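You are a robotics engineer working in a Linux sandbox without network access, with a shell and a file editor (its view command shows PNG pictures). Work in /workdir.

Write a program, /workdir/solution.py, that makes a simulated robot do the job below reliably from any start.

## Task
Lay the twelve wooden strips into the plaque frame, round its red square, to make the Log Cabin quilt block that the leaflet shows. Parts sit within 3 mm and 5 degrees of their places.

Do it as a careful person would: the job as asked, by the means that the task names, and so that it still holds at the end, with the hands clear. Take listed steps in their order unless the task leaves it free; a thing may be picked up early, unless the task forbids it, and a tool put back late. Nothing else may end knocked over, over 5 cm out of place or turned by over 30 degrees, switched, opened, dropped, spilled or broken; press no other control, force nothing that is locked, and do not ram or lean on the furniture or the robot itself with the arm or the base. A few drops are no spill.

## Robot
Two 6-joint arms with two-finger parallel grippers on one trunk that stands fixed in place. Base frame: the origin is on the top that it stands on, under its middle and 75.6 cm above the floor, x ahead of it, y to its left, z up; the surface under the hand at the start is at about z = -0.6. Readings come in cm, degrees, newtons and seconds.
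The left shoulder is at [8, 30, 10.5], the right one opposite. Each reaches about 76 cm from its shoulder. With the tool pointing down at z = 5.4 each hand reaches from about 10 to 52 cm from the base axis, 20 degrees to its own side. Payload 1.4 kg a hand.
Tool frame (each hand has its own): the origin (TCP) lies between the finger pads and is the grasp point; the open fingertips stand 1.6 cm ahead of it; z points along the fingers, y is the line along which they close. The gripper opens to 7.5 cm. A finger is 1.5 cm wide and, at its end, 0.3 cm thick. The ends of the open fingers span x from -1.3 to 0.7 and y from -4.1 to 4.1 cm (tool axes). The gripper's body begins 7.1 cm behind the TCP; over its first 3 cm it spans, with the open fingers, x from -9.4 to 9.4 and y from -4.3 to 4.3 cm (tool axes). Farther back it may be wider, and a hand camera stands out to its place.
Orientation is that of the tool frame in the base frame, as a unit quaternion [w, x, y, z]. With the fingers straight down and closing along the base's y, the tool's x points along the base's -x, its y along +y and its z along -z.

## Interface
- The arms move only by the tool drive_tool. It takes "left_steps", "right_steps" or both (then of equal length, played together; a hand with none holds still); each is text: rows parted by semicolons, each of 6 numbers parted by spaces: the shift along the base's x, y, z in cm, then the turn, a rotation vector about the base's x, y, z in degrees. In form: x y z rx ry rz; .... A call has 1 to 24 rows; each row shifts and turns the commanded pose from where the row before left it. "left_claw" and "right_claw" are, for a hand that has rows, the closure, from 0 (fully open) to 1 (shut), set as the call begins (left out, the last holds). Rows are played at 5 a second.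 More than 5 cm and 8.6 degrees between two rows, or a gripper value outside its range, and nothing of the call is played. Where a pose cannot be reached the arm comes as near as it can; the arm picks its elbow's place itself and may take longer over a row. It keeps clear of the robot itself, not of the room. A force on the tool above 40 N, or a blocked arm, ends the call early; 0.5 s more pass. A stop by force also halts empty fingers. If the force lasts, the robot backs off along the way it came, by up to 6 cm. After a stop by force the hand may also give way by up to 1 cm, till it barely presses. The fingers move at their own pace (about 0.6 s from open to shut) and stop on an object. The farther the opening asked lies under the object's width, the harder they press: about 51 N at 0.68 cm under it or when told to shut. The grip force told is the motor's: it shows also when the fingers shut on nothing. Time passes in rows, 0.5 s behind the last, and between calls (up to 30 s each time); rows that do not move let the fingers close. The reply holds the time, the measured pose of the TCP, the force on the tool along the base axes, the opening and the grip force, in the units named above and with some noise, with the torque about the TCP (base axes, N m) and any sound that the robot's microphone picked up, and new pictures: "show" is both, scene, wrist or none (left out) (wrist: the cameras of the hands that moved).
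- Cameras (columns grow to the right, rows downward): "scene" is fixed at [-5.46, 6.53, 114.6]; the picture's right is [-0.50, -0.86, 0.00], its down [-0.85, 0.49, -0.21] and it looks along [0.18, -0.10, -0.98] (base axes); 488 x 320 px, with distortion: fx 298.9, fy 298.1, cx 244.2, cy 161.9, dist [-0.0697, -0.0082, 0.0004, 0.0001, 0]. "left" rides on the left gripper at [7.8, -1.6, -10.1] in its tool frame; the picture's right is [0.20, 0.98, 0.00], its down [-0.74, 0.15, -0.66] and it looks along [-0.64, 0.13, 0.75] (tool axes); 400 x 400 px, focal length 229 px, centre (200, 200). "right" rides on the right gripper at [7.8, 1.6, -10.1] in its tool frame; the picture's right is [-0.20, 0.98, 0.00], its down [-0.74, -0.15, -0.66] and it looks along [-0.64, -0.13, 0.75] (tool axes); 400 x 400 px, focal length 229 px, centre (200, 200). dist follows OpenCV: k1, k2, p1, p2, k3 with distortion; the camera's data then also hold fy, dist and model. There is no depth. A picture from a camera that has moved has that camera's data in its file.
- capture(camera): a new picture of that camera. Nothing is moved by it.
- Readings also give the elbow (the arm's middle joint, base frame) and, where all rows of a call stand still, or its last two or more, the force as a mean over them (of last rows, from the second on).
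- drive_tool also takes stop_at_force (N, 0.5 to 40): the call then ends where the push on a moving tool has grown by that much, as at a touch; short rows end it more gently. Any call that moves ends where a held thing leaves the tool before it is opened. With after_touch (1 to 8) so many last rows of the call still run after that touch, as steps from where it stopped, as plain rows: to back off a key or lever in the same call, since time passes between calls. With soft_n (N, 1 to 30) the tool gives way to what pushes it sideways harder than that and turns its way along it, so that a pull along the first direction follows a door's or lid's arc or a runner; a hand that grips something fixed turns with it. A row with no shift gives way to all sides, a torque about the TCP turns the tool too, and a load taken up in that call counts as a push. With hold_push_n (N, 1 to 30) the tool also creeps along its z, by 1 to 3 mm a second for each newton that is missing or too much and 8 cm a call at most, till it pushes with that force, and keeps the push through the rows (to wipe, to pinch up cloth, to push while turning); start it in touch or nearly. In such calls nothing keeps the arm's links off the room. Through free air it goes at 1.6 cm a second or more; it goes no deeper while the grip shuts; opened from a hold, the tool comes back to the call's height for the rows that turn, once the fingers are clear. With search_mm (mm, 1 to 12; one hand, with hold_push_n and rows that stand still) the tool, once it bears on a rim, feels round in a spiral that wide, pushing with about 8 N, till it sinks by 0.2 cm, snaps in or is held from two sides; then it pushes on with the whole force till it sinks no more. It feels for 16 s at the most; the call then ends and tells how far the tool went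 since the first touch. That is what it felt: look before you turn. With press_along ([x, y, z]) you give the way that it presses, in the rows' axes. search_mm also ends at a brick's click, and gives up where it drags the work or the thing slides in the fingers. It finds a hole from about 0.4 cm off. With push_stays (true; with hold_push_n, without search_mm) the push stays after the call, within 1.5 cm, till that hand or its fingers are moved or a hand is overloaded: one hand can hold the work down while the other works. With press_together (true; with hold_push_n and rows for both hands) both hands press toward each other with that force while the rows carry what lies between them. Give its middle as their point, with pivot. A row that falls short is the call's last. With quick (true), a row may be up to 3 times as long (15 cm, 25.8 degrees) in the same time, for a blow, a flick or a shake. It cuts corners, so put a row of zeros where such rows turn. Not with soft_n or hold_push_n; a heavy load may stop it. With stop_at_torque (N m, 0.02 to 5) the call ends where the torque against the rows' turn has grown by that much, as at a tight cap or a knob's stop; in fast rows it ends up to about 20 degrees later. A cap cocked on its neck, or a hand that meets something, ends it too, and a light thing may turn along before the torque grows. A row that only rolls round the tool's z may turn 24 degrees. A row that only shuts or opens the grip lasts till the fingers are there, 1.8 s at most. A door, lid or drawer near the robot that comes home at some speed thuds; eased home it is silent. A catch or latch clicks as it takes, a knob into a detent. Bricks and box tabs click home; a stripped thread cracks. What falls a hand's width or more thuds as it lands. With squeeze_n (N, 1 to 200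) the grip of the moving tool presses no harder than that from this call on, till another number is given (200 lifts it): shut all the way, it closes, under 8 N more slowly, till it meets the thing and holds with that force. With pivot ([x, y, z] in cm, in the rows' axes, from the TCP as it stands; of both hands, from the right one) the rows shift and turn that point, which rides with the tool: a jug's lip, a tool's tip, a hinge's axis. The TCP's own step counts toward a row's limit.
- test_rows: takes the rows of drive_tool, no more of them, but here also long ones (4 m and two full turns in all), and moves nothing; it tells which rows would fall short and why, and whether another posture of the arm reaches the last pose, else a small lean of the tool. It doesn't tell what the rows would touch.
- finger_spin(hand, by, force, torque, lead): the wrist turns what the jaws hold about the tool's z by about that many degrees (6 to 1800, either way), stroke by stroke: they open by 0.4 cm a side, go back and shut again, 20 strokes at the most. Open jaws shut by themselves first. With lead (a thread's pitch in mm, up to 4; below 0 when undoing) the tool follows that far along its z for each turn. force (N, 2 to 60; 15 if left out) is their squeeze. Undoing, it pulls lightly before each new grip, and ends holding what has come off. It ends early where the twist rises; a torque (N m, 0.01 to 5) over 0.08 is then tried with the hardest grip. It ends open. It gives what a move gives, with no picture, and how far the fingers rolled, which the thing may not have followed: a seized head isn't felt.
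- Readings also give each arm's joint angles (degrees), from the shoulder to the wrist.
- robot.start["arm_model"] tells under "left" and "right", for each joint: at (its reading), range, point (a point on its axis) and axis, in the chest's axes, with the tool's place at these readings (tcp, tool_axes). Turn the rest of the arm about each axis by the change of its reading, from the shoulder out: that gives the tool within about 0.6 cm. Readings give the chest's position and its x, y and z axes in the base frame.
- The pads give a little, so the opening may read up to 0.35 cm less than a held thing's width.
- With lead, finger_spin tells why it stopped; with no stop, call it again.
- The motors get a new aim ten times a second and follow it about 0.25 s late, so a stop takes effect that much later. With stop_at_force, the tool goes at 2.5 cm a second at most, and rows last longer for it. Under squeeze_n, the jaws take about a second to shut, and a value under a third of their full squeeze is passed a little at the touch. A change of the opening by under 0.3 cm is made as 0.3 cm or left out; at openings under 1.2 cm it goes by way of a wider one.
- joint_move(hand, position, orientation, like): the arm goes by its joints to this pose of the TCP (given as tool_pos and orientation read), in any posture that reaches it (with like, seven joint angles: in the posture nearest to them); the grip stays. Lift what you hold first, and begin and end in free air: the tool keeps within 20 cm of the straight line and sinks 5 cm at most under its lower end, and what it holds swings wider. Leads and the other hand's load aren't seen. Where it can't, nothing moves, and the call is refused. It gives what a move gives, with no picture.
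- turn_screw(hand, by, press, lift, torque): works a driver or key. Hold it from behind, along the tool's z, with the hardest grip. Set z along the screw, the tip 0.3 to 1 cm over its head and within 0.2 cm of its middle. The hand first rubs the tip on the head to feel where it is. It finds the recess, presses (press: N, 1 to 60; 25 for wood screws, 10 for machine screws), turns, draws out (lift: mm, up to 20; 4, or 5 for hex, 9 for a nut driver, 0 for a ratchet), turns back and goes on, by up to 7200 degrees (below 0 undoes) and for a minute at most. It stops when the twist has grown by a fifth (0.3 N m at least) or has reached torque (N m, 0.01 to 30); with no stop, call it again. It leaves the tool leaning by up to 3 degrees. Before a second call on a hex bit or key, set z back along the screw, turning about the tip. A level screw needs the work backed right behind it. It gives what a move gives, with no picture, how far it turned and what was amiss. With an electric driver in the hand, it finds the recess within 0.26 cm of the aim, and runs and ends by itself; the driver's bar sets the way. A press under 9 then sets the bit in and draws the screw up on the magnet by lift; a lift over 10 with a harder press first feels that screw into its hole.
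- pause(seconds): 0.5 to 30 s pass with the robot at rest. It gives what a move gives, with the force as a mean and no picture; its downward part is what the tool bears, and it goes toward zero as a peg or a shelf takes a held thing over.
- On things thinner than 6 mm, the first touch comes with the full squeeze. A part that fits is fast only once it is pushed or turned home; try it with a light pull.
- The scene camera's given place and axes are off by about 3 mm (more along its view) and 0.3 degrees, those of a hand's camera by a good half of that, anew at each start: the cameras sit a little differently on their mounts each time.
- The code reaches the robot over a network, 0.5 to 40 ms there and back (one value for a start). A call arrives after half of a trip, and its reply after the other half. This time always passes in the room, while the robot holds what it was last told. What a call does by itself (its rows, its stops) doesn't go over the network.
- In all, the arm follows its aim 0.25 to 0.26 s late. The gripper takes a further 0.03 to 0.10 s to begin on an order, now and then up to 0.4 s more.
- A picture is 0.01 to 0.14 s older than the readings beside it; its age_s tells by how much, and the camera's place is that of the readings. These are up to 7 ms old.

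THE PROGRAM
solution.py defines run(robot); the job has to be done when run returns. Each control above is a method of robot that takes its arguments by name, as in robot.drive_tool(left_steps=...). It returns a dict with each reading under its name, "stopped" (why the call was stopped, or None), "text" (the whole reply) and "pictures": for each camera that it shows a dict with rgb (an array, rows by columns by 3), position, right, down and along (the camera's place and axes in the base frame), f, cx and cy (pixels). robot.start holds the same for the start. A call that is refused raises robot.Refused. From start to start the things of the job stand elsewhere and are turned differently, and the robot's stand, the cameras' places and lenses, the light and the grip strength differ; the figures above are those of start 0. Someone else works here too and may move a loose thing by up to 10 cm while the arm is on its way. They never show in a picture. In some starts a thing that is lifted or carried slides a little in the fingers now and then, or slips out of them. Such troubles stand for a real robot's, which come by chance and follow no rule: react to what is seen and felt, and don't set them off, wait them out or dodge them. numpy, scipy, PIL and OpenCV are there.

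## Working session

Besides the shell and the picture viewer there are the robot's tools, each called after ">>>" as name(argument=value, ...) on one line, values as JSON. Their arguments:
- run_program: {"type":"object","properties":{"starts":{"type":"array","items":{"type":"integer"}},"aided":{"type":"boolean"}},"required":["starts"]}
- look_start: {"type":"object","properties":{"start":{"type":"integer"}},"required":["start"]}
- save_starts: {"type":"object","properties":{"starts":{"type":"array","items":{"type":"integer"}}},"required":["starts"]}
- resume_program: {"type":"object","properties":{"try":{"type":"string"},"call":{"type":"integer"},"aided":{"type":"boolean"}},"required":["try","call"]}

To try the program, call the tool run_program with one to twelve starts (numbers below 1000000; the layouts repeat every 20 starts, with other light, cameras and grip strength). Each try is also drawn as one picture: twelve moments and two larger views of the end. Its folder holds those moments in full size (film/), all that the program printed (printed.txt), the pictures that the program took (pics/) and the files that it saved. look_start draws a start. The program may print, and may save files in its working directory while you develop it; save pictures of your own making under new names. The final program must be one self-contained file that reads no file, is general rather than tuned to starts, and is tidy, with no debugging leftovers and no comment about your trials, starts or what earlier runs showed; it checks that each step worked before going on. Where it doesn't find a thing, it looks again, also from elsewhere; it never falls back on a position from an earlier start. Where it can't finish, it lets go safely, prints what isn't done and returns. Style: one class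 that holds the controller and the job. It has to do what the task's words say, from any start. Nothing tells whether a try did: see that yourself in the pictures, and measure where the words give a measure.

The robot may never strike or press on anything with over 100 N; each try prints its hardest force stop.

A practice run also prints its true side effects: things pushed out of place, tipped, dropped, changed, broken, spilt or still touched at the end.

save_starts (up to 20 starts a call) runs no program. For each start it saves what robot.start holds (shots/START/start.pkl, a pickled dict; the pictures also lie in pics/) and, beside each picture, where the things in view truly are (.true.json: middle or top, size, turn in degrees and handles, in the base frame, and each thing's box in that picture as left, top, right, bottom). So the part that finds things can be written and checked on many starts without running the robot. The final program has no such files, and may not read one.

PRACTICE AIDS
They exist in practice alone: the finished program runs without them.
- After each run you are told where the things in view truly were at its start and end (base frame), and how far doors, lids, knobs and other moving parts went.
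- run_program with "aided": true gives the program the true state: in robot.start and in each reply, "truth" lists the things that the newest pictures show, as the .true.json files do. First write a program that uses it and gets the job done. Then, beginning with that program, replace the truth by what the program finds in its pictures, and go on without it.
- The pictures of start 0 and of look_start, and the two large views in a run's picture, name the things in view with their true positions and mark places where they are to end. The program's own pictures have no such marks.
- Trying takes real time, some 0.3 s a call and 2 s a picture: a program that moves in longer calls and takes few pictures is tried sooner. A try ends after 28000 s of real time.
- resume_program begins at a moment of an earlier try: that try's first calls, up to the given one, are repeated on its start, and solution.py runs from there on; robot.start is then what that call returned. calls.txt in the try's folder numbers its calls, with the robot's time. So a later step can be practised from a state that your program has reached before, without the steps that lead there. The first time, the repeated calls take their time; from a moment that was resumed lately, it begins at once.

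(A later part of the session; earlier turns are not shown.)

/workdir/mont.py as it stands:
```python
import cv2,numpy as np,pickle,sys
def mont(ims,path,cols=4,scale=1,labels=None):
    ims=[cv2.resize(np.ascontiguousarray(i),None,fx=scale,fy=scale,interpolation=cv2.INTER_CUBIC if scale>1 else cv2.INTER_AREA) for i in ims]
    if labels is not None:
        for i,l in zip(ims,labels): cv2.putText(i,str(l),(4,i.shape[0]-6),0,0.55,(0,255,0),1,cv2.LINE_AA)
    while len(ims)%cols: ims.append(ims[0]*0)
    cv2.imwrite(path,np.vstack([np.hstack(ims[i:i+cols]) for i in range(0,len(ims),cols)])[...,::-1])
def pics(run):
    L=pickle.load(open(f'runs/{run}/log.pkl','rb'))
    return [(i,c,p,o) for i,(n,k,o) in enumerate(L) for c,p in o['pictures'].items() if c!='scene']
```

```bash
cd /workdir && cat src/30_frame.py src/40_strips.py
```

```text
    # ------------------------------------------- calibration and the frame

    def first_doubt(self):
        """The joints may be degrees off, but so that the fingertips are only millimetres off."""
        doubt = np.diag(np.square([30, 30, 0.4, 45] + 2 * ([3.0] * 6 + [0.25] * 3)))
        weight = inv(doubt)
        for hand, aside in product(HANDS, (-15, 15)):
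            pose = self.outlook(hand, self.arms[hand].base + (26, aside))
            slope = slopes(lambda belief: self.to_true(hand, pose, belief)[:3, 3], self.belief)
            weight += slope.T @ slope / 0.8 ** 2
        return inv(weight)

    def fit_mount(self, view):
        """Measures how the camera sits on its mount, from the outline of the open fingers."""
        edges = np.vstack([np.stack([finger[:-1], finger[1:]], axis=1) for finger in self.fingers(FINGER, view.gap)])
        model = SimpleNamespace(edges=edges, boxes=[], colour=None, spacing=3, most=60)
        bare = SimpleNamespace(**{**vars(view), "hidden": 0 * view.hidden})
        fit = self.align(bare, model, view.tool, spread([0.15, 0.15, 0.3, 0.01, 0.01, 0.01], view.camera))
        trace("mount", view.hand, fit and fit.share, fit and (inv(view.tool) @ fit.pose)[:3, 3])
        if fit is None or fit.share < 0.7:
            return False
        self.arms[view.hand].mount_error -= (inv(view.tool) @ fit.pose)[:3, 3]
        self.place_view(view)
        return True

    @staticmethod
    def frame_model():
        wall = (FRAME_OUTER - FRAME_INNER) / 2
        red = np.array([WIDTH / 2, WIDTH / 2, THICK / 2])
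        edges = [square_edges(FRAME_OUTER, RIM), square_edges(FRAME_INNER, RIM), square_edges(FRAME_INNER, FLOOR + BEVEL),
                 box_edges(red) + (0, 0, FLOOR + THICK / 2)]
        boxes = [(turn("z", 90 * side) @ shift(FRAME_INNER + wall, 0, RIM / 2), (wall, FRAME_OUTER, RIM / 2)) for side in range(4)]
        boxes += [(shift(z=FLOOR / 2), (FRAME_OUTER, FRAME_OUTER, FLOOR / 2)), (shift(z=FLOOR + THICK / 2), red)]
        return SimpleNamespace(edges=np.vstack(edges), boxes=boxes, colour=None, spacing=6, most=60)

    def believed_frame(self, belief=None):
        belief = self.belief if belief is None else belief
        return shift(*belief[:3]) @ turn("z", belief[3])

    def frame_slope(self, view):
        """How the frame's pose in a view changes with the belief."""
        def seen(belief):
            pose = view.tool @ inv(self.to_true(view.hand, view.read, belief)) @ self.believed_frame(belief)
            return step_between(self.believed_frame(), pose)
        return slopes(seen, self.belief)

    def see_frame(self, view, search=True):
        """Measures the frame in a view, where it was or wherever its red square shows, and learns from that."""
        model, boxes = self.frame_model(), self.strip_boxes()
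        loose = [0, 1, 3]
        self.doubt[loose, loose] += np.square([0.1, 0.1, 0.4])
        fit = None
        if self.frame is not None:
            slope = self.frame_slope(view)
            fit = self.align(view, model, self.believed_frame(), 2 * (slope @ self.doubt @ slope.T + spread(PLAY)), boxes)
        if not self.frame_holds(view, fit):
            fit = self.search_frame(view, model) if search else None
            if fit is None:
                return None
            fit.pose = fit.pose @ turn("z", -90 * round((heading(fit.pose[:, 0]) - self.belief[3]) / 90))
            self.belief[loose] = *fit.pose[:2, 3], heading(fit.pose[:, 0])
            self.doubt[loose, loose] += np.square([10, 10, 30])
        self.learn(view, fit)
        trace("frame", view.hand, fit.share, fit.count, self.belief[:4], step_between(self.believed_frame(), self.frame), truth("plaque frame"))
        return fit

    def frame_holds(self, view, fit):
        if fit is None or fit.count < 60 or fit.share < 0.6:
            return False
        red = apply(fit.pose, CORNERS * (0.6, 0.6, 0) + (0, 0, TOP))
        red = red[self.in_sight(view, red, self.strip_boxes())]
        return len(red) == 0 or sample(self.tint(view, "red"), self.project(view, red)).mean() > 0.4

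    def search_frame(self, view, model):
        best = None
        for outline in self.blobs(view, self.tint(view, "red") > 0.5, 120)[:4]:
            points = self.on_level(view, outline, self.belief[2] + TOP - 0.6)
            middle = (points.min(axis=0) + points.max(axis=0)) / 2
            if not 1.2 < norm(points - middle, axis=1).max() < 3.5:
                continue
            ray = (middle - view.camera[:3, 3]) / norm(middle - view.camera[:3, 3])
            slope = self.frame_slope(view)[3:5]
            lean = np.sqrt(np.trace(slope @ self.doubt @ slope.T)) * 0.7 + 0.5
            doubt = spread([0.35, 0.35, 0.35, lean, lean, 7])
            doubt[:3, :3] += np.outer(ray, ray) * (0.3 * lean) ** 2
            for angle in range(-36, 45, 18):
                fit = self.align(view, model, shift(*middle[:2], self.belief[2]) @ turn("z", self.belief[3] + angle), doubt)
                if self.frame_holds(view, fit) and fit.count > 150 and (best is None or fit.score > best.score):
                    best = fit
        return best

    def learn(self, view, fit):
        """Kalman update of the belief from the frame's pose in a view."""
        in_tool = inv(view.tool) @ fit.pose
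        noise = inv(fit.firmness + 1e-4 * np.eye(6)) + spread(PLAY)
        before = self.belief
        for _ in range(2):
            slope = self.frame_slope(view)
            gain = self.doubt @ slope.T @ inv(slope @ self.doubt @ slope.T + noise)
            miss = step_between(self.believed_frame(), view.tool @ in_tool)
            self.belief = before + gain @ (miss + slope @ (self.belief - before))
            self.place_view(view)
        self.doubt = self.doubt - gain @ slope @ self.doubt
        self.doubt = (self.doubt + self.doubt.T) / 2
        self.frame = view.tool @ in_tool

    def find_frame(self):
        """Looks for the frame with the right hand, first where it was."""
        for point in ([] if self.frame is None else [self.belief[:2]]) + FRAME_SIGHTS:
            for roll in (-25, 25):
                self.travel("right", self.outlook("right", point, roll), gap=0)
                if self.see_frame(self.look("right")):
                    return True
        return False

    def calibrate(self):
        """Measures the cameras' mounts by the fingers, and the joints' offsets by the frame."""
        for hand in HANDS:
            for aside in (0, -12, 12, -24):
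                self.travel(hand, self.outlook(hand, self.arms[hand].base + (18, aside)), gap=FULL_GAP)
                if self.fit_mount(self.look(hand)):
                    break
        if not self.find_frame():
            return False
        for hand, offset, roll in (("right", (-6, -1), 0), ("right", (3, -6), 70), ("right", (-3, 3), -70),
                                   ("right", (6, 4), -20), ("left", (0, 12), -25), ("left", (-8, 18), 20)):
            self.travel(hand, self.outlook(hand, self.belief[:2] + offset, roll), gap=0)
            self.see_frame(self.look(hand))
        return True

    # ------------------------------------------------------ finding strips

    @staticmethod
    def make_strip(name, cells, middle, outward):
        """A strip's shape, its place in the frame (own y outward) and what is known of it.

        Its state is "lost", "loose" (pose in the base frame), the hand that has it
        (pose in the tool's frame) or "laid" (pose in the plaque's frame).
        """
        half = np.array([(cells - 1) * PITCH + WIDTH, WIDTH, THICK]) / 2
        colour = name.split()[1]
        place = shift(*PITCH * np.array(middle), FLOOR + THICK / 2) @ turn("z", heading(outward) - 90)
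        twins = [turn("z", twist) @ turn("x", roll) for twist in range(0, 360, 180 if cells > 1 else 90) for roll in (0, 180)]
        return SimpleNamespace(name=name, colour=colour, cells=cells, half=half, place=place, twins=twins,
                               ring=np.dot(middle, outward), edges=box_edges(half), boxes=[(np.eye(4), half)],
                               spacing=3, most=20, contrast={"cream": 0.0, "yellow": 0.3}.get(colour, 0.6),
                               state="lost", pose=None, clues=[])

    def pose_of(self, strip):
        if strip.state in HANDS:
            return self.tool(strip.state) @ strip.pose
        return self.frame @ strip.pose if strip.state == "laid" else strip.pose

    def lose(self, strip):
        """Notes that a strip is not where it was thought to be."""
        strip.pose, strip.state = self.pose_of(strip), "lost"
        strip.clues = [clue for clue in strip.clues if norm(clue.pose[:3, 3] - strip.pose[:3, 3]) > 3]
        trace("LOST", strip.name, strip.pose[:3, 3], truth(strip.name))

    def strip_boxes(self, but=None):
        return [(self.pose_of(strip), strip.half) for strip in self.strips if strip.state != "lost" and strip is not but]

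    def boxes(self, but=None):
        """The known strips and the parts of the frame."""
        return self.strip_boxes(but) + [(self.frame @ place, half) for place, half in self.frame_model().boxes]

    def patches(self, view, colour):
        """Outlines in a view that may be strips of a colour."""
        coloured = self.tint(view, colour) > 0.5
        if colour != "cream":
            return self.blobs(view, coloured, 80)
        # Cream has the table's hue: it shows as a brighter patch with a sharp outline.
        found = [(np.percentile(view.sharp[outline[:, 1], outline[:, 0]], 30), outline)
                 for level in np.arange(np.log(262), np.log(60), -0.05)
                 for outline in self.blobs(view, coloured & (view.light > level), 80) if len(outline) < 500]
        kept = []
        for sharpness, outline in sorted(found, key=lambda patch: -patch[0]):
            if sharpness > 0.008 and all(norm(outline.mean(axis=0) - other.mean(axis=0)) > 10 for other in kept):
                kept.append(outline)
        return kept

    def fit_strip(self, view, strip, guess, doubt, boxes=()):
        """Fits a strip near a guessed pose; merit tells, from 0 to 1, how well edges and colour agree."""
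        fit = self.align(view, strip, guess, doubt, boxes)
        if fit is None:
            return SimpleNamespace(strip=strip, pose=guess, merit=0.0, share=0.0, count=0, ends=0)
        body = apply(fit.pose, list(product(np.linspace(-1, 1, 9) * (strip.half[0] - 0.4), (-0.6, 0, 0.6), [0])))
        body = body + (0, 0, 0.7)
        body = body[self.in_sight(view, body, boxes)]
        fill = sample(self.tint(view, strip.colour), self.project(view, body)).mean() if len(body) else 0.0
        # Each of the four sides that is in sight has to show by its upper or its lower edge.
        sides, flat = {}, np.arange(3) != abs(fit.pose[2, :3]).argmax()
        for edge in np.flatnonzero(np.bincount(fit.marks.edge) >= 3):
            side = tuple(np.sign(strip.edges[edge].sum(axis=0)) * flat)
            if np.count_nonzero(side) == 1:
                sides[side] = max(sides.get(side, 0), fit.likeness[fit.marks.edge == edge].mean())
        weakest = min(sides.values(), default=0.0)
        lowest = apply(fit.pose, CORNERS * strip.half)[:, 2].min() - self.belief[2]
        fit.strip = strip
        fit.ends = sum(side[0] != 0 for side in sides)
        fit.merit = (fit.share * ramp(fill, 0.2, 0.8) * ramp(weakest, -0.6, 0.5)
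                     * ramp(fit.count, -40, 35) * ramp(lowest, -3, -0.8))
        return fit

    def levelled(self, view, fit, boxes=()):
        """The fit of a strip as lying level, unless it shows clearly better as it leans."""
        axes = fit.pose[:3, :3]
        up = abs(axes[2]).argmax()
        spin = np.cross(axes[:, up] * np.sign(axes[2, up]), (0, 0, 1))
        level = stepped(fit.pose, np.r_[0, 0, 0, np.degrees(np.arcsin(norm(spin))) * spin / (norm(spin) + 1e-9)])
        flat = self.fit_strip(view, fit.strip, level, spread([0.25, 0.25, 0.25, 0.5, 0.5, 2]), boxes)
        return flat if flat.merit > fit.merit - 0.06 else fit

    def sightings(self, view, strips):
        """Fits of these strips, wherever they lie in a view."""
        found = []
        taken = [(self.pose_of(strip), strip.half) for strip in self.strips if strip.state not in ("lost", "loose")]
        for colour in sorted({strip.colour for strip in strips}):
            for outline, base in product(self.patches(view, colour), (BOARD / 2, FLOOR + 0.2, TOP)):
                points = self.on_level(view, outline, self.belief[2] + base + THICK)
                middle, sides, angle = cv2.minAreaRect(points[:, :2].astype(np.float32))
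                angle += 90 * (sides[1] > sides[0])
                centre = shift(*middle, self.belief[2] + base + THICK / 2)
                ray = centre[:3, 3] - view.camera[:3, 3]
                on_frame = abs(apply(inv(self.frame), centre[:3, 3])[:2]).max() < FRAME_OUTER + 1
                if not 1.0 < min(sides) < 7 or norm(ray[:2]) > -1.3 * ray[2] or (base > BOARD and not on_frame):
                    continue
                fits = []
                for strip in self.strips:
                    if strip.colour != colour or not -2.5 < max(sides) - 2 * strip.half[0] < 3.5:
                        continue
                    for twist, roll in product({1: (0, 45, 90, 135), 2: (-15, 15)}.get(strip.cells, (0,)), (0, 90)):
                        level = centre @ turn("z", angle + twist)
                        doubt = spread([0.5, 0.5, 0.2, 12, 2 + 12 / strip.cells, 4 + 10 / strip.cells], level)
                        doubt[:3, :3] += np.outer(ray, ray) * (0.6 / ray[2]) ** 2
                        fits.append(self.fit_strip(view, strip, level @ turn("x", roll), doubt, taken))
                        fits[-1].merit *= 0.9 if roll else 1
                if fits:
                    best = max(fits, key=lambda fit: fit.merit)
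                    best.merit *= 1 if best.ends == 2 else 0.5
                    found.append(best)
        return found

    def note(self, view, strips):
        """Collects sightings as clues; a strip is found where one is good or several agree."""
        for fit in self.sightings(view, strips):
            if fit.merit > 0.3 and min(norm(fit.pose[:2, 3] - arm.base) for arm in self.arms.values()) < 56:
                fit.strip.clues.append(SimpleNamespace(pose=fit.pose, merit=fit.merit, weight=0.0))
        for strip in strips:
            for clue in strip.clues:
                agreeing = sum(other.merit > 0.5 and norm(other.pose[:3, 3] - clue.pose[:3, 3]) < 1.3
                               for other in strip.clues if other is not clue)
                clue.weight = clue.merit + 0.08 * min(agreeing, 2)
            strip.clues.sort(key=lambda clue: -clue.weight)
            if strip.clues and strip.clues[0].weight > 0.82:
                strip.state, strip.pose = "loose", strip.clues[0].pose

    def map_ground(self, view):
        """Counts for each cell how often it shows as bare table, as bare board or as neither."""
        cells = np.insert(GRID, 2, self.belief[2] + BOARD / 2, axis=2).reshape(-1, 3)
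        seen = self.in_sight(view, cells, self.boxes()) & (norm(cells - view.camera[:3, 3], axis=1) < 36)
        pixels = self.project(view, cells)
        table, board = (sample(self.tint(view, colour) * (view.sharp < 0.025), pixels) for colour in ("cream", "board"))
        votes = self.ground.reshape(-1, 3)
        votes[seen] = 0.7 * votes[seen] + np.c_[table, board, 0.7 * (1 - table - board)][seen]

    def scan(self, hand, point, strips, roll=0.0):
        self.travel(hand, self.outlook(hand, point, roll), gap=0)
        view = self.look(hand)
        self.note(view, strips)
        self.map_ground(view)

    def search(self, strip):
        """Looks for a strip round where it was or seemed to be, then everywhere."""
        hints = ([] if strip.pose is None else [strip.pose]) + [clue.pose for clue in strip.clues[:2]]
        near = [hint[:2, 3] + offset for offset in ((0, 4), (0, -4), (-8, 0), (8, 0)) for hint in hints]
        for roll, points in ((0, near + sum(SIGHTS.values(), [])), (35, FRAME_SIGHTS + sum(SIGHTS.values(), []))):
            for point in points:
                hand = min(HANDS, key=lambda hand: norm(point - self.arms[hand].base))
                known = len(strip.clues)
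                self.scan(hand, point, [strip], roll)
                if strip.state == "lost" and len(strip.clues) > known:
                    self.scan(hand, strip.clues[0].pose[:2, 3], [strip], -25)
                if strip.state == "loose":
                    trace("found", strip.name, strip.pose[:3, 3], truth(strip.name))
                    return True
        return False

    def track(self, view, strip):
        """Measures a loose strip afresh from close by."""
        boxes = self.boxes(but=strip)
        fit = self.fit_strip(view, strip, strip.pose, spread([0.5, 0.5, 0.3, 8, 1 + 8 / strip.cells, 4], strip.pose), boxes)
        if fit.merit < 0.8:
            others = [other for other in self.sightings(view, [strip]) if other.strip is strip and other.merit > 0.7]
            fit = max([fit] + others, key=lambda other: other.merit)
        free = fit
        fit = self.levelled(view, fit, boxes)
        pose = min((fit.pose @ twin for twin in strip.twins), key=lambda twin: distance(twin, strip.pose))
        trace("track", strip.name, free.merit, fit.merit, fit.count, fit.ends, step_between(strip.pose, pose), fit.pose[:3, 3], np.degrees(np.arccos(abs(fit.pose[2, 2]))), truth(strip.name))
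        if fit.merit < 0.5:
            self.lose(strip)
            return False
        strip.pose = pose
        return True

    def track_neighbours(self, view, strip):
        for other in self.strips:
            if other.state == "loose" and other is not strip and box_distance(strip.pose[:3, 3], other.pose, other.half) < 5:
                doubt = spread([0.5, 0.5, 0.3, 3, 2, 2], other.pose)
                fit = self.fit_strip(view, other, other.pose, doubt, self.boxes(but=other))
                if fit.merit > 0.6:
                    other.pose = fit.pose

    def track_held(self, view, strip, sizes=(0.15, 1, 4)):
        """Measures how a strip sits between the fingers; it has slid only if that fits clearly better."""
        best = None
        for size in sizes:
            doubt = spread([0.25 * size, 0.02, 0.12 * size, 2 * size, 1.5 * size, 0.3 * size], view.tool)
            fit = self.fit_strip(view, strip, view.tool @ strip.pose, doubt)
            trace("held", strip.name, size, fit.merit, float(fit.share), fit.count, step_between(strip.pose, inv(view.tool) @ fit.pose), (inv(view.tool) @ fit.pose)[:3, 3], self.gap(view.hand))
            if best is None or fit.merit > best.merit + 0.15:
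                best = fit
            if best.merit > 0.7:
                break
        if best.merit > 0.3:
            strip.pose = inv(view.tool) @ best.pose
        return best.merit > 0.3
```

```bash
cd /workdir && cat src/50_carry.py src/60_lay.py src/90_job.py; cat mk.py harness.py
```

```text
    # ------------------------------------------- picking up and setting down

    def grips(self, strip):
        """Ways to take a strip by its upper part, as hand, tool pose and width; the best comes first."""
        pose = max((strip.pose @ twin for twin in strip.twins), key=lambda twin: max(twin[2, 1], twin[2, 2]))
        half = strip.half
        if pose[2, 1] > pose[2, 2]:
            pose, half = pose @ turn("x", -90), half[[0, 2, 1]]
        boxes = [box for box in self.boxes(but=strip) if box_distance(pose[:3, 3], *box) < half[0] + 6]
        grips = []
        for quarter, pitch, lean, part in product(range(4), (0, 10, 20, 30, 40, -10, -20), (0, 12, -12), (0, 0.5, -0.5)):
            reach, width = half[quarter % 2] - WIDTH / 2, 2 * half[1 - quarter % 2]
            if width > 5 or (part and reach < 1):
                continue
            depth = BITE - 0.3 * abs(np.sin(np.radians(pitch)))
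            tool = (pose @ turn("z", 90 * quarter) @ shift(part * reach - max(0, reach - 5.5), 0, half[2] - depth)
                    @ turn("x", lean) @ turn("y", -pitch) @ shift(z=TIP) @ DOWN)
            hands = [hand for hand in HANDS if self.reaches(hand, tool) and self.reaches(hand, raised(tool, 5), 2)]
            if not hands:
                continue
            fingers = apply(tool, np.vstack(self.fingers(FINGER, width)))
            free = min([2.0] + [box_distance(fingers, *box).min() for box in boxes])
            far_side = apply(tool, CORNERS * (9.4, 4.3, 0) - (0, 0, 7.1)) @ (1, 0, -0.5)
            cost = (abs(pitch) / 10 + abs(lean) / 3 + 3 * abs(part) + 3 * (width > WIDTH) + 10 * max(0, 0.9 - free)
                    + 5 * max(0, 1.5 - self.room(tool)) + 1.5 * (pitch < 10 and far_side.max() > 40))
            for hand in hands:
                relay = hand == "left" or abs(pitch) > 20
                elsewhere = distance(self.tool(hand), tool) > 9
                grips.append(SimpleNamespace(hand=hand, tool=tool, width=width, cost=cost + 2.5 * relay + 0.7 * elsewhere,
                                             opening=width + 2 * np.clip(free - 0.4, 0.3, 1.0)))
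        return sorted(grips, key=lambda grip: grip.cost)

    def vantage(self, hand, strip, tool):
        """A pose over a grip from which the whole strip shows between the open fingers."""
        back = max(0, apply(inv(tool) @ self.pose_of(strip), CORNERS * strip.half)[:, 0].max() - 4)
        aside = 3 * np.sign(self.arms[hand].mount[1, 3])
        poses = [raised(tool, 5) @ shift(back * x, aside * y) for x, y in ((1, 1), (1, 0), (0.5, 0))]
        return next((pose for pose in poses if self.reaches(hand, pose) and self.room(pose) > 2), raised(tool, 5))

    def best_grip(self, strip):
        grip = next((grip for grip in self.grips(strip)[:60] if self.allowed(grip.hand, grip.tool)), None)
        trace("grip", strip.name, grip and (grip.hand, round(grip.cost, 1), grip.opening), grip and self.inverse(grip.hand, grip.tool))
        return grip

    def pick(self, strip):
        """Takes a loose strip, unless the two looks on the way down show it elsewhere than thought."""
        grip = self.best_grip(strip)
        if grip is None:
            return self.lose(strip)
        hand = grip.hand
        self.travel(hand, self.vantage(hand, strip, grip.tool), gap=FULL_GAP)
        for leeway, height in ((4.0, 2.2), (1.3, 1.4)):
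            view = self.look(hand)
            if not self.track(view, strip):
                return None
            self.track_neighbours(view, strip)
            self.map_ground(view)
            planned, grip = grip, self.best_grip(strip)
            if grip is None or grip.hand != hand or distance(planned.tool, grip.tool) > leeway:
                return None
            self.move(hand, [raised(grip.tool, height)], pace=height / 3, gap=FULL_GAP if height > 2 else grip.opening)
        return self.close_on(strip, grip)

    def close_on(self, strip, grip):
        hand = grip.hand
        if self.settle(hand, grip.tool, 0.15):
            self.set_gap(hand, 0, squeeze_n=200)
            trace("closed", strip.name, self.gap(hand), step_between(grip.tool, self.tool(hand)), self.reading[hand + "_wrist_force"])
            if -0.45 < self.gap(hand) - grip.width < 0.5:
                held = inv(self.tool(hand)) @ strip.pose
                across = held[:3, abs(held[1, :3]).argmax()]
                squared = np.degrees(np.cross(across * np.sign(across[1]), (0, 1, 0)))
                strip.state, strip.pose, strip.clues = hand, stepped(held, np.r_[0, -held[1, 3], 0, squared]), []
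            else:
                self.set_gap(hand, grip.opening)
        self.move(hand, [raised(self.tool(hand), 3)], pace=1.0)
        if strip.state == hand and self.still_held(strip):
            self.track_held(self.look(hand), strip, (1, 4))

    def still_held(self, strip):
        """Tells whether a strip is still between the fingers, and notes it as lost if not."""
        if self.gap(strip.state) < 1.0:
            self.lose(strip)
        return strip.state in HANDS

    def spots(self, strip):
        """Poses on bare, level ground with room round them for a strip; the best comes first."""
        cells = np.insert(GRID, 2, self.belief[2] + 1.4, axis=2)
        clear = np.min([box_distance(cells, *box) for box in self.boxes(but=strip)], axis=0) > 0.6
        clear &= self.ground.max(axis=2) > 0.3
        spots = []
        for kind, height in enumerate((0.0, BOARD)):
            bare = np.pad((clear & (self.ground.argmax(axis=2) == kind))[1:-1, 1:-1], 1)
            room = cv2.distanceTransform(bare.astype(np.uint8), cv2.DIST_L2, 5)
            middles = GRID[room > 1.9]
            if not len(middles):
                continue
            far = norm(middles - self.arms["right"].base, axis=1)
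            way = norm(middles - self.tool(strip.state)[:2, 3], axis=1) + norm(middles - self.frame[:2, 3], axis=1)
            for angle in range(0, 360, 15):
                line = np.outer(np.linspace(-1, 1, 7) * (strip.half[0] - WIDTH / 2), turn("z", angle)[:2, 0])
                least = sample(room, (middles[:, None] + line - GRID[0, 0])[..., ::-1]).min(axis=1)
                costs = 0.03 * way + 0.15 * np.maximum(0, far - 38) - np.minimum(least, 4.0)
                spots += [(cost, *middle, self.belief[2] + height, angle)
                          for cost, middle in zip(costs[least > 1.9], middles[least > 1.9])]
        return (shift(x, y, z) @ turn("z", angle) for _, x, y, z, angle in sorted(spots))

    def drop_off(self, strip):
        """The tool pose at which a held strip comes to lie flat where the right hand can take it."""
        hand = strip.state
        held = min((strip.pose @ twin for twin in strip.twins), key=lambda twin: min(twin[2, 1], twin[2, 2]))
        # A strip that was taken on its side is let go well past its tipping point.
        rolls = (40, 140) if held[2, 1] < held[2, 2] else (0,)
        for spot, roll in ((spot, roll) for spot in self.spots(strip) for roll in rolls):
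            pose = spot @ turn("x", roll)
            tool = raised(pose, abs(pose[2, :3]) @ strip.half) @ inv(held)
            if not (self.reaches(hand, tool) and self.reaches(hand, raised(tool, 5.5)) and self.room(tool, strip) > 2):
                continue
            retakes = [spot @ turn("z", twist) @ shift(z=THICK - BITE) @ turn("y", -pitch) @ shift(z=TIP) @ DOWN
                       for twist, pitch in product((0, 180), (0, 10, 20))]
            if (any(self.reaches("right", raised(retake, 5), 10) and self.room(retake) > 3 for retake in retakes)
                    and self.allowed(hand, tool)):
                return tool
        return None

    def set_down(self, strip):
        """Puts a held strip on a bare place, to be taken afresh by the right hand."""
        hand = strip.state
        goal = self.drop_off(strip)
        for _ in range(4):
            if goal is None:
                return
            trace("set down", strip.name, goal[:3, 3], self.inverse(hand, goal))
            self.travel(hand, raised(goal, 3.5))
            if not self.still_held(strip):
                return
            view = self.look(hand)
            lying = goal @ strip.pose
            self.track_held(view, strip)
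            self.map_ground(view)
            goal = lying @ inv(strip.pose)
            if self.reaches(hand, goal, 1):
                break
            goal = self.drop_off(strip)
        self.move(hand, [goal], pace=0.8)
        if self.still_held(strip):
            trace("let go", step_between(goal, self.tool(hand)), self.reading[hand + "_wrist_force"])
            strip.state, strip.pose = "loose", self.pose_of(strip)
            self.let_go(hand)

    def let_go(self, hand):
        self.set_gap(hand, self.gap(hand) + 1.2)
        self.move(hand, [self.tool(hand) @ shift(z=-2.5)], pace=0.8)

    # --------------------------------------------------------------- laying

    def seat(self, strip, along, out, lift, dip=0.0):
        """The tool pose that holds a strip so far along, out from and over its place."""
        return self.frame @ strip.place @ shift(along, out, lift) @ turn("y", dip) @ inv(strip.pose)

    def offset(self, strip):
        """The step from a strip's place to the strip, in the place's axes."""
        off = inv(self.frame @ strip.place) @ self.pose_of(strip)
        return step_between(np.eye(4), max((off @ twin for twin in strip.twins), key=np.trace))

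    def bite(self, strip):
        """How far the fingertips reach below the top of a held strip."""
        tips = np.vstack(self.fingers(FINGER, self.gap(strip.state)))
        return THICK / 2 - apply(inv(strip.pose), tips)[:, 2].min()

    def watch(self, strip):
        """Measures the frame and the held strip in one picture."""
        if not self.still_held(strip):
            return False
        view = self.look("right")
        return self.track_held(view, strip) and self.see_frame(view) is not None

    def hover(self, strip):
        """Brings a held strip over its place; tells whether it is held well enough to be laid."""
        for _ in range(4):
            held, choices = strip.pose, []
            for twin in strip.twins:
                strip.pose = held @ twin
                poses = [self.seat(strip, 0, 1, lift) for lift in (0.5, 3)]
                if poses[0][2, 2] < -0.88 and all(self.reaches("right", pose, 2) for pose in poses):
                    strain = abs(self.joints_for("right", poses[0])[5]) + 20 * max(0, 2 - self.room(poses[0]))
                    choices.append((strain, strip.pose))
            strip.pose = min(choices, key=lambda choice: choice[0], default=(0, held))[1]
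            if not choices:
                return False
            goal = self.seat(strip, 0, 1, 3)
            self.travel("right", goal)
            if not self.watch(strip):
                if strip.state == "lost" or not self.find_frame() or not self.still_held(strip):
                    return False
            elif distance(self.tool("right"), self.seat(strip, 0, 1, 3)) < 1.5:
                trace("hover", strip.name, "bite", self.bite(strip), self.offset(strip))
                return self.bite(strip) < 1.05
        return False

    def lay(self, strip):
        """Slides a held strip sideways against the block and lets it down there.

        The fingers hold only its upper part, so they pass over its neighbours, and the
        slide closes the block's joints on that side.
        """
        if not self.hover(strip):
            return False
        ends = abs(apply(strip.place, [(-strip.half[0], 0, 0), (strip.half[0], 0, 0)]) @ strip.place[:3, 0])
        at_rim = ends > FRAME_INNER - 1
        # An end that meets the rim keeps off it. Where both do, one is dipped and slid up to the rim.
        along, dip = (-0.5, 2.0) if at_rim.all() else (0.2 * (int(at_rim[0]) - int(at_rim[1])), 0.0)
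        tight = (WIDTH - PITCH) * strip.ring
        lift = max(self.bite(strip), RIM - FLOOR if strip.ring == 3 else 0) + 0.3
        if not self.settle("right", self.seat(strip, along, 0.8, lift), 0.12):
            return False
        for _ in range(4):
            if not self.move("right", [self.seat(strip, along, tight - 0.1, lift)], pace=0.25) or not self.watch(strip):
                return False
            off = self.offset(strip)
            trace("slid", strip.name, off, self.reading["right_wrist_force"])
            if norm(off[:2] - (along, 0)) > 1.2 or abs(off[2] - lift) > 0.6:
                return False
            if off[1] + abs(np.radians(off[5])) * strip.half[0] < tight + 0.12 and abs(off[0] - along) < 0.15:
                break
        lift = self.bite(strip) + 0.1
        VA, VB = np.random.default_rng(int(abs(off[0]) * 1e6)).integers(2, size=2)
        off[1] += 0.15 * VB
        self.move("right", [self.seat(strip, along, off[1], lift, dip)], pace=0.2)
        if dip:
            self.move("right", [self.seat(strip, 0.35, off[1], lift, dip)], pace=0.2)
        if not self.still_held(strip):
            return False
        if VA: self.set_gap("right", 0, squeeze_n=3)
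        trace("release", strip.name, VA, VB, self.gap("right"), self.offset(strip), self.reading["right_wrist_force"])
        strip.state, strip.pose, strip.grip = "laid", strip.place, inv(strip.pose)
        self.let_go("right")
        return True

    def track_laid(self, view, strip):
        """Measures a laid strip by its top face; tells whether it shows, lying level or not."""
        boxes, off = self.boxes(but=strip), self.offset(strip)
        face = SimpleNamespace(**{**vars(strip), "edges": strip.edges[(strip.edges[..., 2] > 0).all(axis=1)], "contrast": 0.0})
        level = self.frame @ strip.place @ shift(*off[:2]) @ turn("z", off[5])
        fit = self.fit_strip(view, face, level, spread([0.3, 0.3, 0.03, 0.2, 0.15, 1 + 6 / strip.cells], level), boxes)
        flat = fit
        if fit.merit < 0.65:
            doubt = spread([0.5, 0.5, 0.3, 10, 14 / strip.cells, 2 + 8 / strip.cells], level)
            free = self.fit_strip(view, strip, level @ shift(0, 0.2, 0.3), doubt, boxes)
            fit = free if free.merit > fit.merit + 0.15 else fit
        trace("laid", strip.name, flat.merit, flat.share, flat.count, flat.ends, step_between(np.eye(4), inv(self.frame @ strip.place) @ flat.pose), "free", fit.merit, step_between(np.eye(4), inv(self.frame @ strip.place) @ fit.pose) if fit is not flat else "[]", truth(strip.name))
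        if fit.merit > 0.25:
            strip.pose = inv(self.frame) @ fit.pose
        return fit.merit > 0.25

    def inspect(self, strip):
        """Looks at a laid strip; tells whether it is there."""
        self.travel("right", self.vantage("right", strip, self.frame @ strip.place @ strip.grip), gap=FULL_GAP)
        view = self.look("right")
        if self.see_frame(view) is None:
            return self.find_frame() and self.inspect(strip)
        fit = self.track_laid(view, strip)
        if fit.merit < 0.3:
            self.lose(strip)
            return False
        strip.pose = inv(self.frame) @ fit.pose
        return True

    def fault(self, strip):
        """None if a laid strip sits well, else where to push it and which way, in its place's axes."""
        off = self.offset(strip)
        swing = np.radians(off[5]) * strip.half[0]
        high = apply(strip.pose, CORNERS * strip.half)[:, 2].max() > TOP + 0.35
        if not high and abs(off[0]) < 0.3 and off[1] + abs(swing) < 0.22:
            return None
        pitched = abs(np.radians(off[4])) * strip.half[0] > 0.2 and abs(off[3]) < 8
        if pitched or abs(off[0]) - 0.1 > off[1] + abs(swing):
            end = -np.sign(off[4]) if pitched else np.sign(off[0])
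            return np.array([end * strip.half[0], off[1], 0]), np.array([-end, 0, 0])
        along = np.clip(swing / 0.3, -1, 1) * (strip.half[0] - 1) * 0.6
        return np.array([along, WIDTH / 2 + (WIDTH - PITCH) * strip.ring - 0.1, 0]), np.array([0, -1, 0])

    def nudge(self, strip, point, way):
        """Pushes a laid strip with the back of the shut fingers till they are at a point."""
        place = self.frame @ strip.place
        corners = apply(inv(strip.place) @ strip.pose, CORNERS * strip.half)
        run_up = ((point - corners) @ way).max() + 0.6
        tips = point - 0.35 * way + (0, 0, RIM + 0.3 - FLOOR - THICK / 2)
        poses = [place @ shift(*tips) @ turn("z", heading(way) + twist) @ turn("y", -pitch) @ shift(z=TIP) @ DOWN
                 for pitch in (0, 15) for twist in (90, -90)]
        goal = next((pose for pose in poses if self.reaches("right", raised(pose, 3), 2) and self.room(pose) > 1), None)
        trace("NUDGE", strip.name, point, way, run_up, goal is not None)
        if goal is None:
            return
        start = shift(*-run_up * place[:3, :3] @ way) @ goal
        if self.travel("right", raised(start, 2.5), gap=0) and self.settle("right", start, 0.15):
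            self.move("right", [goal], pace=0.25)
            self.move("right", [goal], pace=0.25)
        self.move("right", [start, raised(start, 2.5)], pace=1.0)

    def tidy(self, strip):
        """Checks a laid strip and pushes it home if need be; one that lies far off becomes loose again."""
        for _ in range(6):
            if not self.inspect(strip):
                return False
            fault, off = self.fault(strip), self.offset(strip)
            if fault is None:
                return True
            if norm(off[:2]) > 2 or off[2] > 1.2 or abs(off[3:]).max() > 30:
                break
            self.nudge(strip, *fault)
        strip.state, strip.pose = "loose", self.pose_of(strip)
        return False

    # -------------------------------------------------------------- the job

    def install(self, strip):
        """Takes the next step with a strip, whatever state it is in, till it sits in its place."""
        for _ in range(30):
            trace("STEP", strip.name, strip.state)
            if strip.state == "lost":
                if not self.search(strip):
                    return False
            elif strip.state == "loose":
                self.pick(strip)
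            elif strip.state == "laid":
                if self.tidy(strip):
                    return True
            elif self.still_held(strip) and not (strip.state == "right" and self.lay(strip)):
                if strip.state in HANDS and self.still_held(strip):
                    self.set_down(strip)
        return False

    def work(self):
        if not self.calibrate():
            print("Not done: the frame was not found.")
            return
        for hand in HANDS[::-1]:
            for point in SIGHTS[hand]:
                self.scan(hand, point, self.strips)
        for strip in self.strips:
            trace("survey", strip.name, strip.state, strip.clues and strip.clues[0].weight, strip.clues and strip.clues[0].pose[:3, 3], truth(strip.name))
        for strip in self.strips[:LIMIT]:
            if not self.install(strip):
                print("Not done:", strip.name)
                break
        for hand in HANDS:
            self.rest(hand)

LIMIT = 12
def run(robot):
    LogCabin(robot).work()
import glob,sys,re
s=''.join(open(f).read() for f in sorted(glob.glob('/workdir/src/*.py')))
open('/workdir/dev.py','w').write(s+open('/workdir/harness.py').read())
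if len(sys.argv)>1: s+=open('/workdir/harness.py').read()
else: s=''.join(l for l in s.splitlines(True) if not re.match(r'\s*trace\(',l))
open('/workdir/solution.py','w').write(s)


import pickle as _pk, time as _tm, copy as _cp
class _Proxy:
    def __init__(s, r):
        s._r=r; s.start=r.start; s.Refused=r.Refused; s.log=[]; s.job=None; s.npic=0; s.ncall=0; s.truth={}; s._add('start',{},r.start)
    def _add(s,n,k,o):
        o=dict(o); o['pictures']={c:{a:b for a,b in p.items() if a!='rgb'} for c,p in o.get('pictures',{}).items()}
        if n!='start': s.npic+=len(o['pictures']); s.ncall+=1
        for t in o.get('truth',[]): s.truth[t['name']]=t
        st=None
        if s.job is not None and n=='capture':
            st=_cp.deepcopy({a:b for a,b in vars(s.job).items() if a not in('robot','reading','views','ground','mosaic')})
        s.log.append((n,k,o,st))
    def __getattr__(s,n):
        f=getattr(s._r,n)
        def g(**k):
            o=f(**k); s._add(n,k,o)
            if n=='drive_tool':
                odd={a:b for a,b in o.items() if not(a.startswith(('left_','right_','chest','time','text','pictures','truth')) or 'allow' in a or b is None)}
                if odd: trace('  !!',odd)
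            return o
        return g
_TR=[]; _P=[None]
def trace(*a):
    p=_P[0]
    f=lambda x: np.array2string(x,precision=2,suppress_small=True,max_line_width=300) if isinstance(x,np.ndarray) else ('%.2f'%x if isinstance(x,(float,np.floating)) else str(x))
    line=' '.join(f(x) for x in a)
    if p is None: print(line); return
    _TR.append(f'[c{p.ncall} p{p.npic-1}] '+line)
def truth(name):
    t=_P[0] and (_P[0].truth.get(name) or _P[0].truth.get(name+' strip'))
    return f"<{t['centre']} y{t['yaw']} t{t['tilt']}>" if t else ''
def run(robot):
    p=_P[0]=_Proxy(robot); t0=_tm.time(); c0=_tm.process_time()
    try:
        p.job=LogCabin(p); p.job.work()
    finally:
        trace('real',_tm.time()-t0,'cpu',_tm.process_time()-c0)
        _pk.dump(p.log,open('log.pkl','wb')); open('trace.txt','w').write('\n'.join(_TR)+'\n')
```

```bash
cd /workdir && ls runs | tail -30; ls runs/007_start0; cat tools.py; cat ed.py; cat rel.py; cat replay.py
```

```text
002_start1
003_start1
004_start14
004_start19
004_start2
004_start5
005_start0
005_start10
005_start14
005_start15
005_start17
005_start22
005_start26
005_start29
005_start36
005_start39
005_start5
005_start8
006_start0
006_start10
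006_start5
007_start0
007_start10
007_start14
007_start15
007_start2
007_start5
calls.txt
film
film.png
log.pkl
pics
printed.txt
solution.py
trace.txt
import pickle,glob,cv2,numpy as np,os,importlib,sys
from mont import mont
from types import SimpleNamespace
np.set_printoptions(precision=2,suppress=True,linewidth=200)
def load(run):
    d=run if os.path.isdir(run) else glob.glob(f'/workdir/runs/{run}')[0]
    L=pickle.load(open(d+'/log.pkl','rb'))
    files={c:sorted(glob.glob(f'{d}/pics/*_{c}.png'),key=lambda f:int(os.path.basename(f).split('_')[0])) for c in('left','right','scene')}
    for n,k,o,st in L:
        for c,p in o['pictures'].items():
            f=files[c].pop(0); p['file']=f; p['rgb']=cv2.imread(f)[...,::-1].copy()
    return L
def shots(L):
    """(hand, capture reply, last reading, state, truth)"""
    out=[]; last=L[0][2]; T={}
    for n,k,o,st in L:
        for t in o.get('truth',[]): T.setdefault(t['name'],t)
    for n,k,o,st in L:
        if 'left_tool_pos' in o: last=o
        T=dict(T); T.update({t['name']:t for t in o.get('truth',[])})
        if n=='capture': out.append(SimpleNamespace(hand=k['camera'],reply=o,reading=last,state=st,truth=T,pic=o['pictures'][k['camera']],rgb=o['pictures'][k['camera']]['rgb']))
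    return out
def job_for(L):
    import dev
    j=dev.LogCabin(SimpleNamespace(start=L[0][2])); return j
def view_of(j,s,restore=False):
    import copy
    if restore: vars(j).update(copy.deepcopy(s.state))
    j.reading=s.reading; j.robot=SimpleNamespace(capture=lambda camera:s.reply); return j.look(s.hand)
def draw(j,v,fits,scale=2,mask=True):
    im=cv2.resize(v.rgb.clip(0,255).astype(np.uint8),None,fx=scale,fy=scale,interpolation=cv2.INTER_CUBIC)
    if mask:
        cs=cv2.findContours(cv2.resize(1-v.hidden,None,fx=scale,fy=scale,interpolation=0),cv2.RETR_LIST,cv2.CHAIN_APPROX_NONE)[0]; cv2.drawContours(im,cs,-1,(0,255,255),1)
    for f in fits:
        if f is None: continue
        for u,l in zip(f.marks.pixels,f.likeness): cv2.circle(im,tuple(((u+.5)*scale-.5).round().astype(int).tolist()),1,(0,255,0) if l>.5 else (255,0,0),-1)
    return im
SURVEY=[0,22,5,26,8,29,10,14,15,36,17,39]
def crop_fit(j,v,poses,half,size=400,pad=.75):
    import dev
    E=[j.project(v,dev.apply(P,dev.box_edges(half))) for P in poses]; px=E[0].reshape(-1,2)
    c=(px.min(0)+px.max(0))/2; h=max(np.ptp(px,axis=0).max()*pad,30); k=size/2/h
    o=cv2.warpAffine((255*(v.rgb/255)**.7).astype(np.uint8),np.array([[k,0,size/2-k*c[0]],[0,k,size/2-k*c[1]]]),(size,size),flags=cv2.INTER_CUBIC)
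    for e,col in zip(E,[(255,0,0),(255,255,0),(255,0,255)]):
        for a,b in (e-c)*k+size/2:
            for t in np.linspace(0,1,int(np.linalg.norm(a-b)/12)+2): cv2.circle(o,tuple((a+t*(b-a)).round().astype(int).tolist()),1,col,-1)
    return o
def after(run,ids,name,size=400):
    """crops of pictures with the strip's pose as estimated right after them"""
    import dev,copy
    L=load(run); S=shots(L); j=job_for(L); out=[]
    for i in ids:
        v=view_of(j,S[i],True); s=[x for x in j.strips if x.name==name][0]
        if s.state=='loose': j.track(v,s)
        elif s.state in dev.HANDS: j.track_held(v,s)
        elif s.state=='laid': j.see_frame(v); s.pose=np.linalg.inv(j.frame)@j.track_laid(v,s).pose
        out.append(crop_fit(j,v,[j.pose_of(s)],s.half,size))
    return out
def show_fit(j,v,f,size=330,pad=.62):
    px=f.marks.pixels; c=(px.min(0)+px.max(0))/2; h=max(np.ptp(px,axis=0).max()*pad,30); k=size/2/h
    M=np.array([[k,0,size/2-k*c[0]],[0,k,size/2-k*c[1]]])
    o=cv2.warpAffine((255*(v.rgb/255)**.8).astype(np.uint8),M,(size,size),flags=cv2.INTER_CUBIC)
    t=cv2.warpAffine(np.repeat((j.tint(v,f.strip.colour)*200).astype(np.uint8)[...,None],3,2),M,(size,size))
    for im in(o,t):
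        for u,l in zip((px-c)*k+size/2,f.likeness): cv2.circle(im,tuple(u.round().astype(int).tolist()),1,(0,255,0) if l>.5 else (255,0,0),-1)
    return np.vstack([o,t])
def sub(p,a,b,n=1):
    p=_f(p); s=open(p).read(); assert a in s,(p,a); open(p,'w').write(s.replace(a,b,n))
def between(p,a,b,new):
    p=_f(p); s=open(p).read(); i=s.index(a); k=s.index(b,i) if b else len(s); open(p,'w').write(s[:i]+new+s[k:])
def _f(p):
    import glob; return glob.glob(f'/workdir/src/{p}*.py')[0]
import re,glob,sys,numpy as np
np.set_printoptions(precision=2,suppress=True,linewidth=200)
R=[]
vec=lambda s:np.array(s.split(),float)
for f in sorted(glob.glob(f'runs/{sys.argv[1]}*/trace.txt')):
    cur=None
    for l in open(f):
        m=re.search(r'\] release (\w+ \w+) (\d) (\d) ([\d.]+) \[([^\]]*)\]',l)
        if m: cur=(m[1],int(m[2]),int(m[3]),vec(m[5]),float(m[4]))
        m=re.search(r'\] laid (\w+ \w+) [^\[]*\[([^\]]*)\] free [^\[]*\[([^\]]*)\].*t(\d+)>',l)
        if m and cur: R.append((f.split('/')[1],*cur,vec(m[2]),int(m[4]))); cur=None
for a in(0,1,2):
  for b in(0,1,2):
    r=[x for x in R if x[2:4]==(a,b)]
    if not r: continue
    print(a,b,len(r),'gap',np.mean([x[5] for x in r]).round(2),'rms d',np.sqrt(np.mean([(x[6]-x[4])[[0,1,5]]**2 for x in r],0)),'mean end',np.mean([x[6][[0,1]] for x in r],0),'hung',sum(x[7]>1 for x in r))
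    if len(sys.argv)>2:
      for x in r: print('    ',x[0][9:],x[1],x[4][:3],(x[6]-x[4])[[0,1,5]],x[7] or '')
from tools import *; import dev,re,copy,sys
from dev import *
from multiprocessing import Pool
def restore(j,s):
    st=copy.deepcopy(s.state); old=st.pop('strips'); arms=st.pop('arms'); vars(j).update(st)
    for h in arms: j.arms[h].mount_error=arms[h].mount_error
    for a,b in zip(j.strips,old): a.state,a.pose,a.clues=b.state,b.pose,b.clues
    return view_of(j,s)
def true_pose(t): return shift(*t['centre'])@turn('z',t['yaw'])
def one(d):
    cv2.setNumThreads(1); dev.trace=lambda *a:None
    L=load(d); S=shots(L); j=job_for(L); R=[]; seen=set(); fits=[]
    orig=j.fit_strip
    def spy(*a,**k): fits.append(orig(*a,**k)); return fits[-1]
    j.fit_strip=spy; cnt={}
    for l in open(d+'/trace.txt'):
        m=re.match(r'\[c\d+ p(\d+)\] (track|held|laid) (\w+ \w+)',l)
        if not m or m.groups() in seen or m[2] not in sys.argv[2]: continue
        seen.add(m.groups()); i=int(m[1]); cnt[m[2],m[3]]=cnt.get((m[2],m[3]),0)+1
        if cnt[m[2],m[3]]>8: continue
        v=restore(j,S[i]); s=[x for x in j.strips if x.name==m[3]][0]; t=S[i].truth.get(s.name+' strip'); fits.clear(); r=dict(run=d[5:],i=i,kind=m[2],name=s.name,tt=t and t['tilt'])
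        before=s.pose
        if m[2]=='track':
            r['ok']=j.track(v,s); r['tilt']=np.degrees(np.arccos(abs(s.pose[2,2]))); r['e']=step_between(before,s.pose)
        elif m[2]=='held':
            r['ok']=j.track_held(v,s,(1,)); r['e']=step_between(before,s.pose); r['pose']=s.pose; r['first']=l.split()[5]=='1'
        else:
            if j.see_frame(v) is None: print('no frame',d,i); continue
            r['ok']=j.track_laid(v,s); r['e']=j.offset(s)
            if t:
                T=S[i].truth['plaque frame']; F=shift(*T['centre'][:2],T['foot_top_z'][0])@turn('z',wrap(T['yaw'],90))
                r['true']=(inv(F@s.place)@true_pose(t))[:3,3]
        f=min(fits,key=lambda f:norm(f.pose[:3,3]-(v.tool@s.pose if s.state in HANDS else j.pose_of(s))[:3,3])) if s.state!='lost' else max(fits,key=lambda f:f.merit)
        r.update(merit=f.merit,share=f.share,im=show_fit(j,v,f,270)[:270] if f.count else np.zeros((270,270,3),np.uint8)); R.append(r)
    return R
if __name__=='__main__':
    R=sum(Pool(2).map(one,sorted(glob.glob('runs/'+sys.argv[1]))),[]); pickle.dump(R,open('rep.pkl','wb'))
    for k in('track','held','laid'):
        r=[x for x in R if x['kind']==k]
        if not r: continue
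        print(k,len(r),'fail',sum(not x['ok'] for x in r),'merit',np.percentile([x['merit'] for x in r],[0,2,5,10,25,50]),'|e| p50/90/100',*np.percentile([abs(x['e']) for x in r],[50,90,100],axis=0))
        if k=='track': print([(x['run'],x['i'],x['name'],x['tt'],round(x['tilt'])) for x in r if x['tt'] is not None and abs(x['tilt']-x['tt'])>5])
        if k=='held':
            D=[]
            for x in r:
                if x['first']: ref=x['pose']
                else: D.append(abs(min((step_between(ref,x['pose']@turn('z',a)@turn('x',b)) for a in(0,90,180,270) for b in(0,180)),key=norm)))
            print(' vs first',*np.percentile(D,[50,90,98],axis=0))
```

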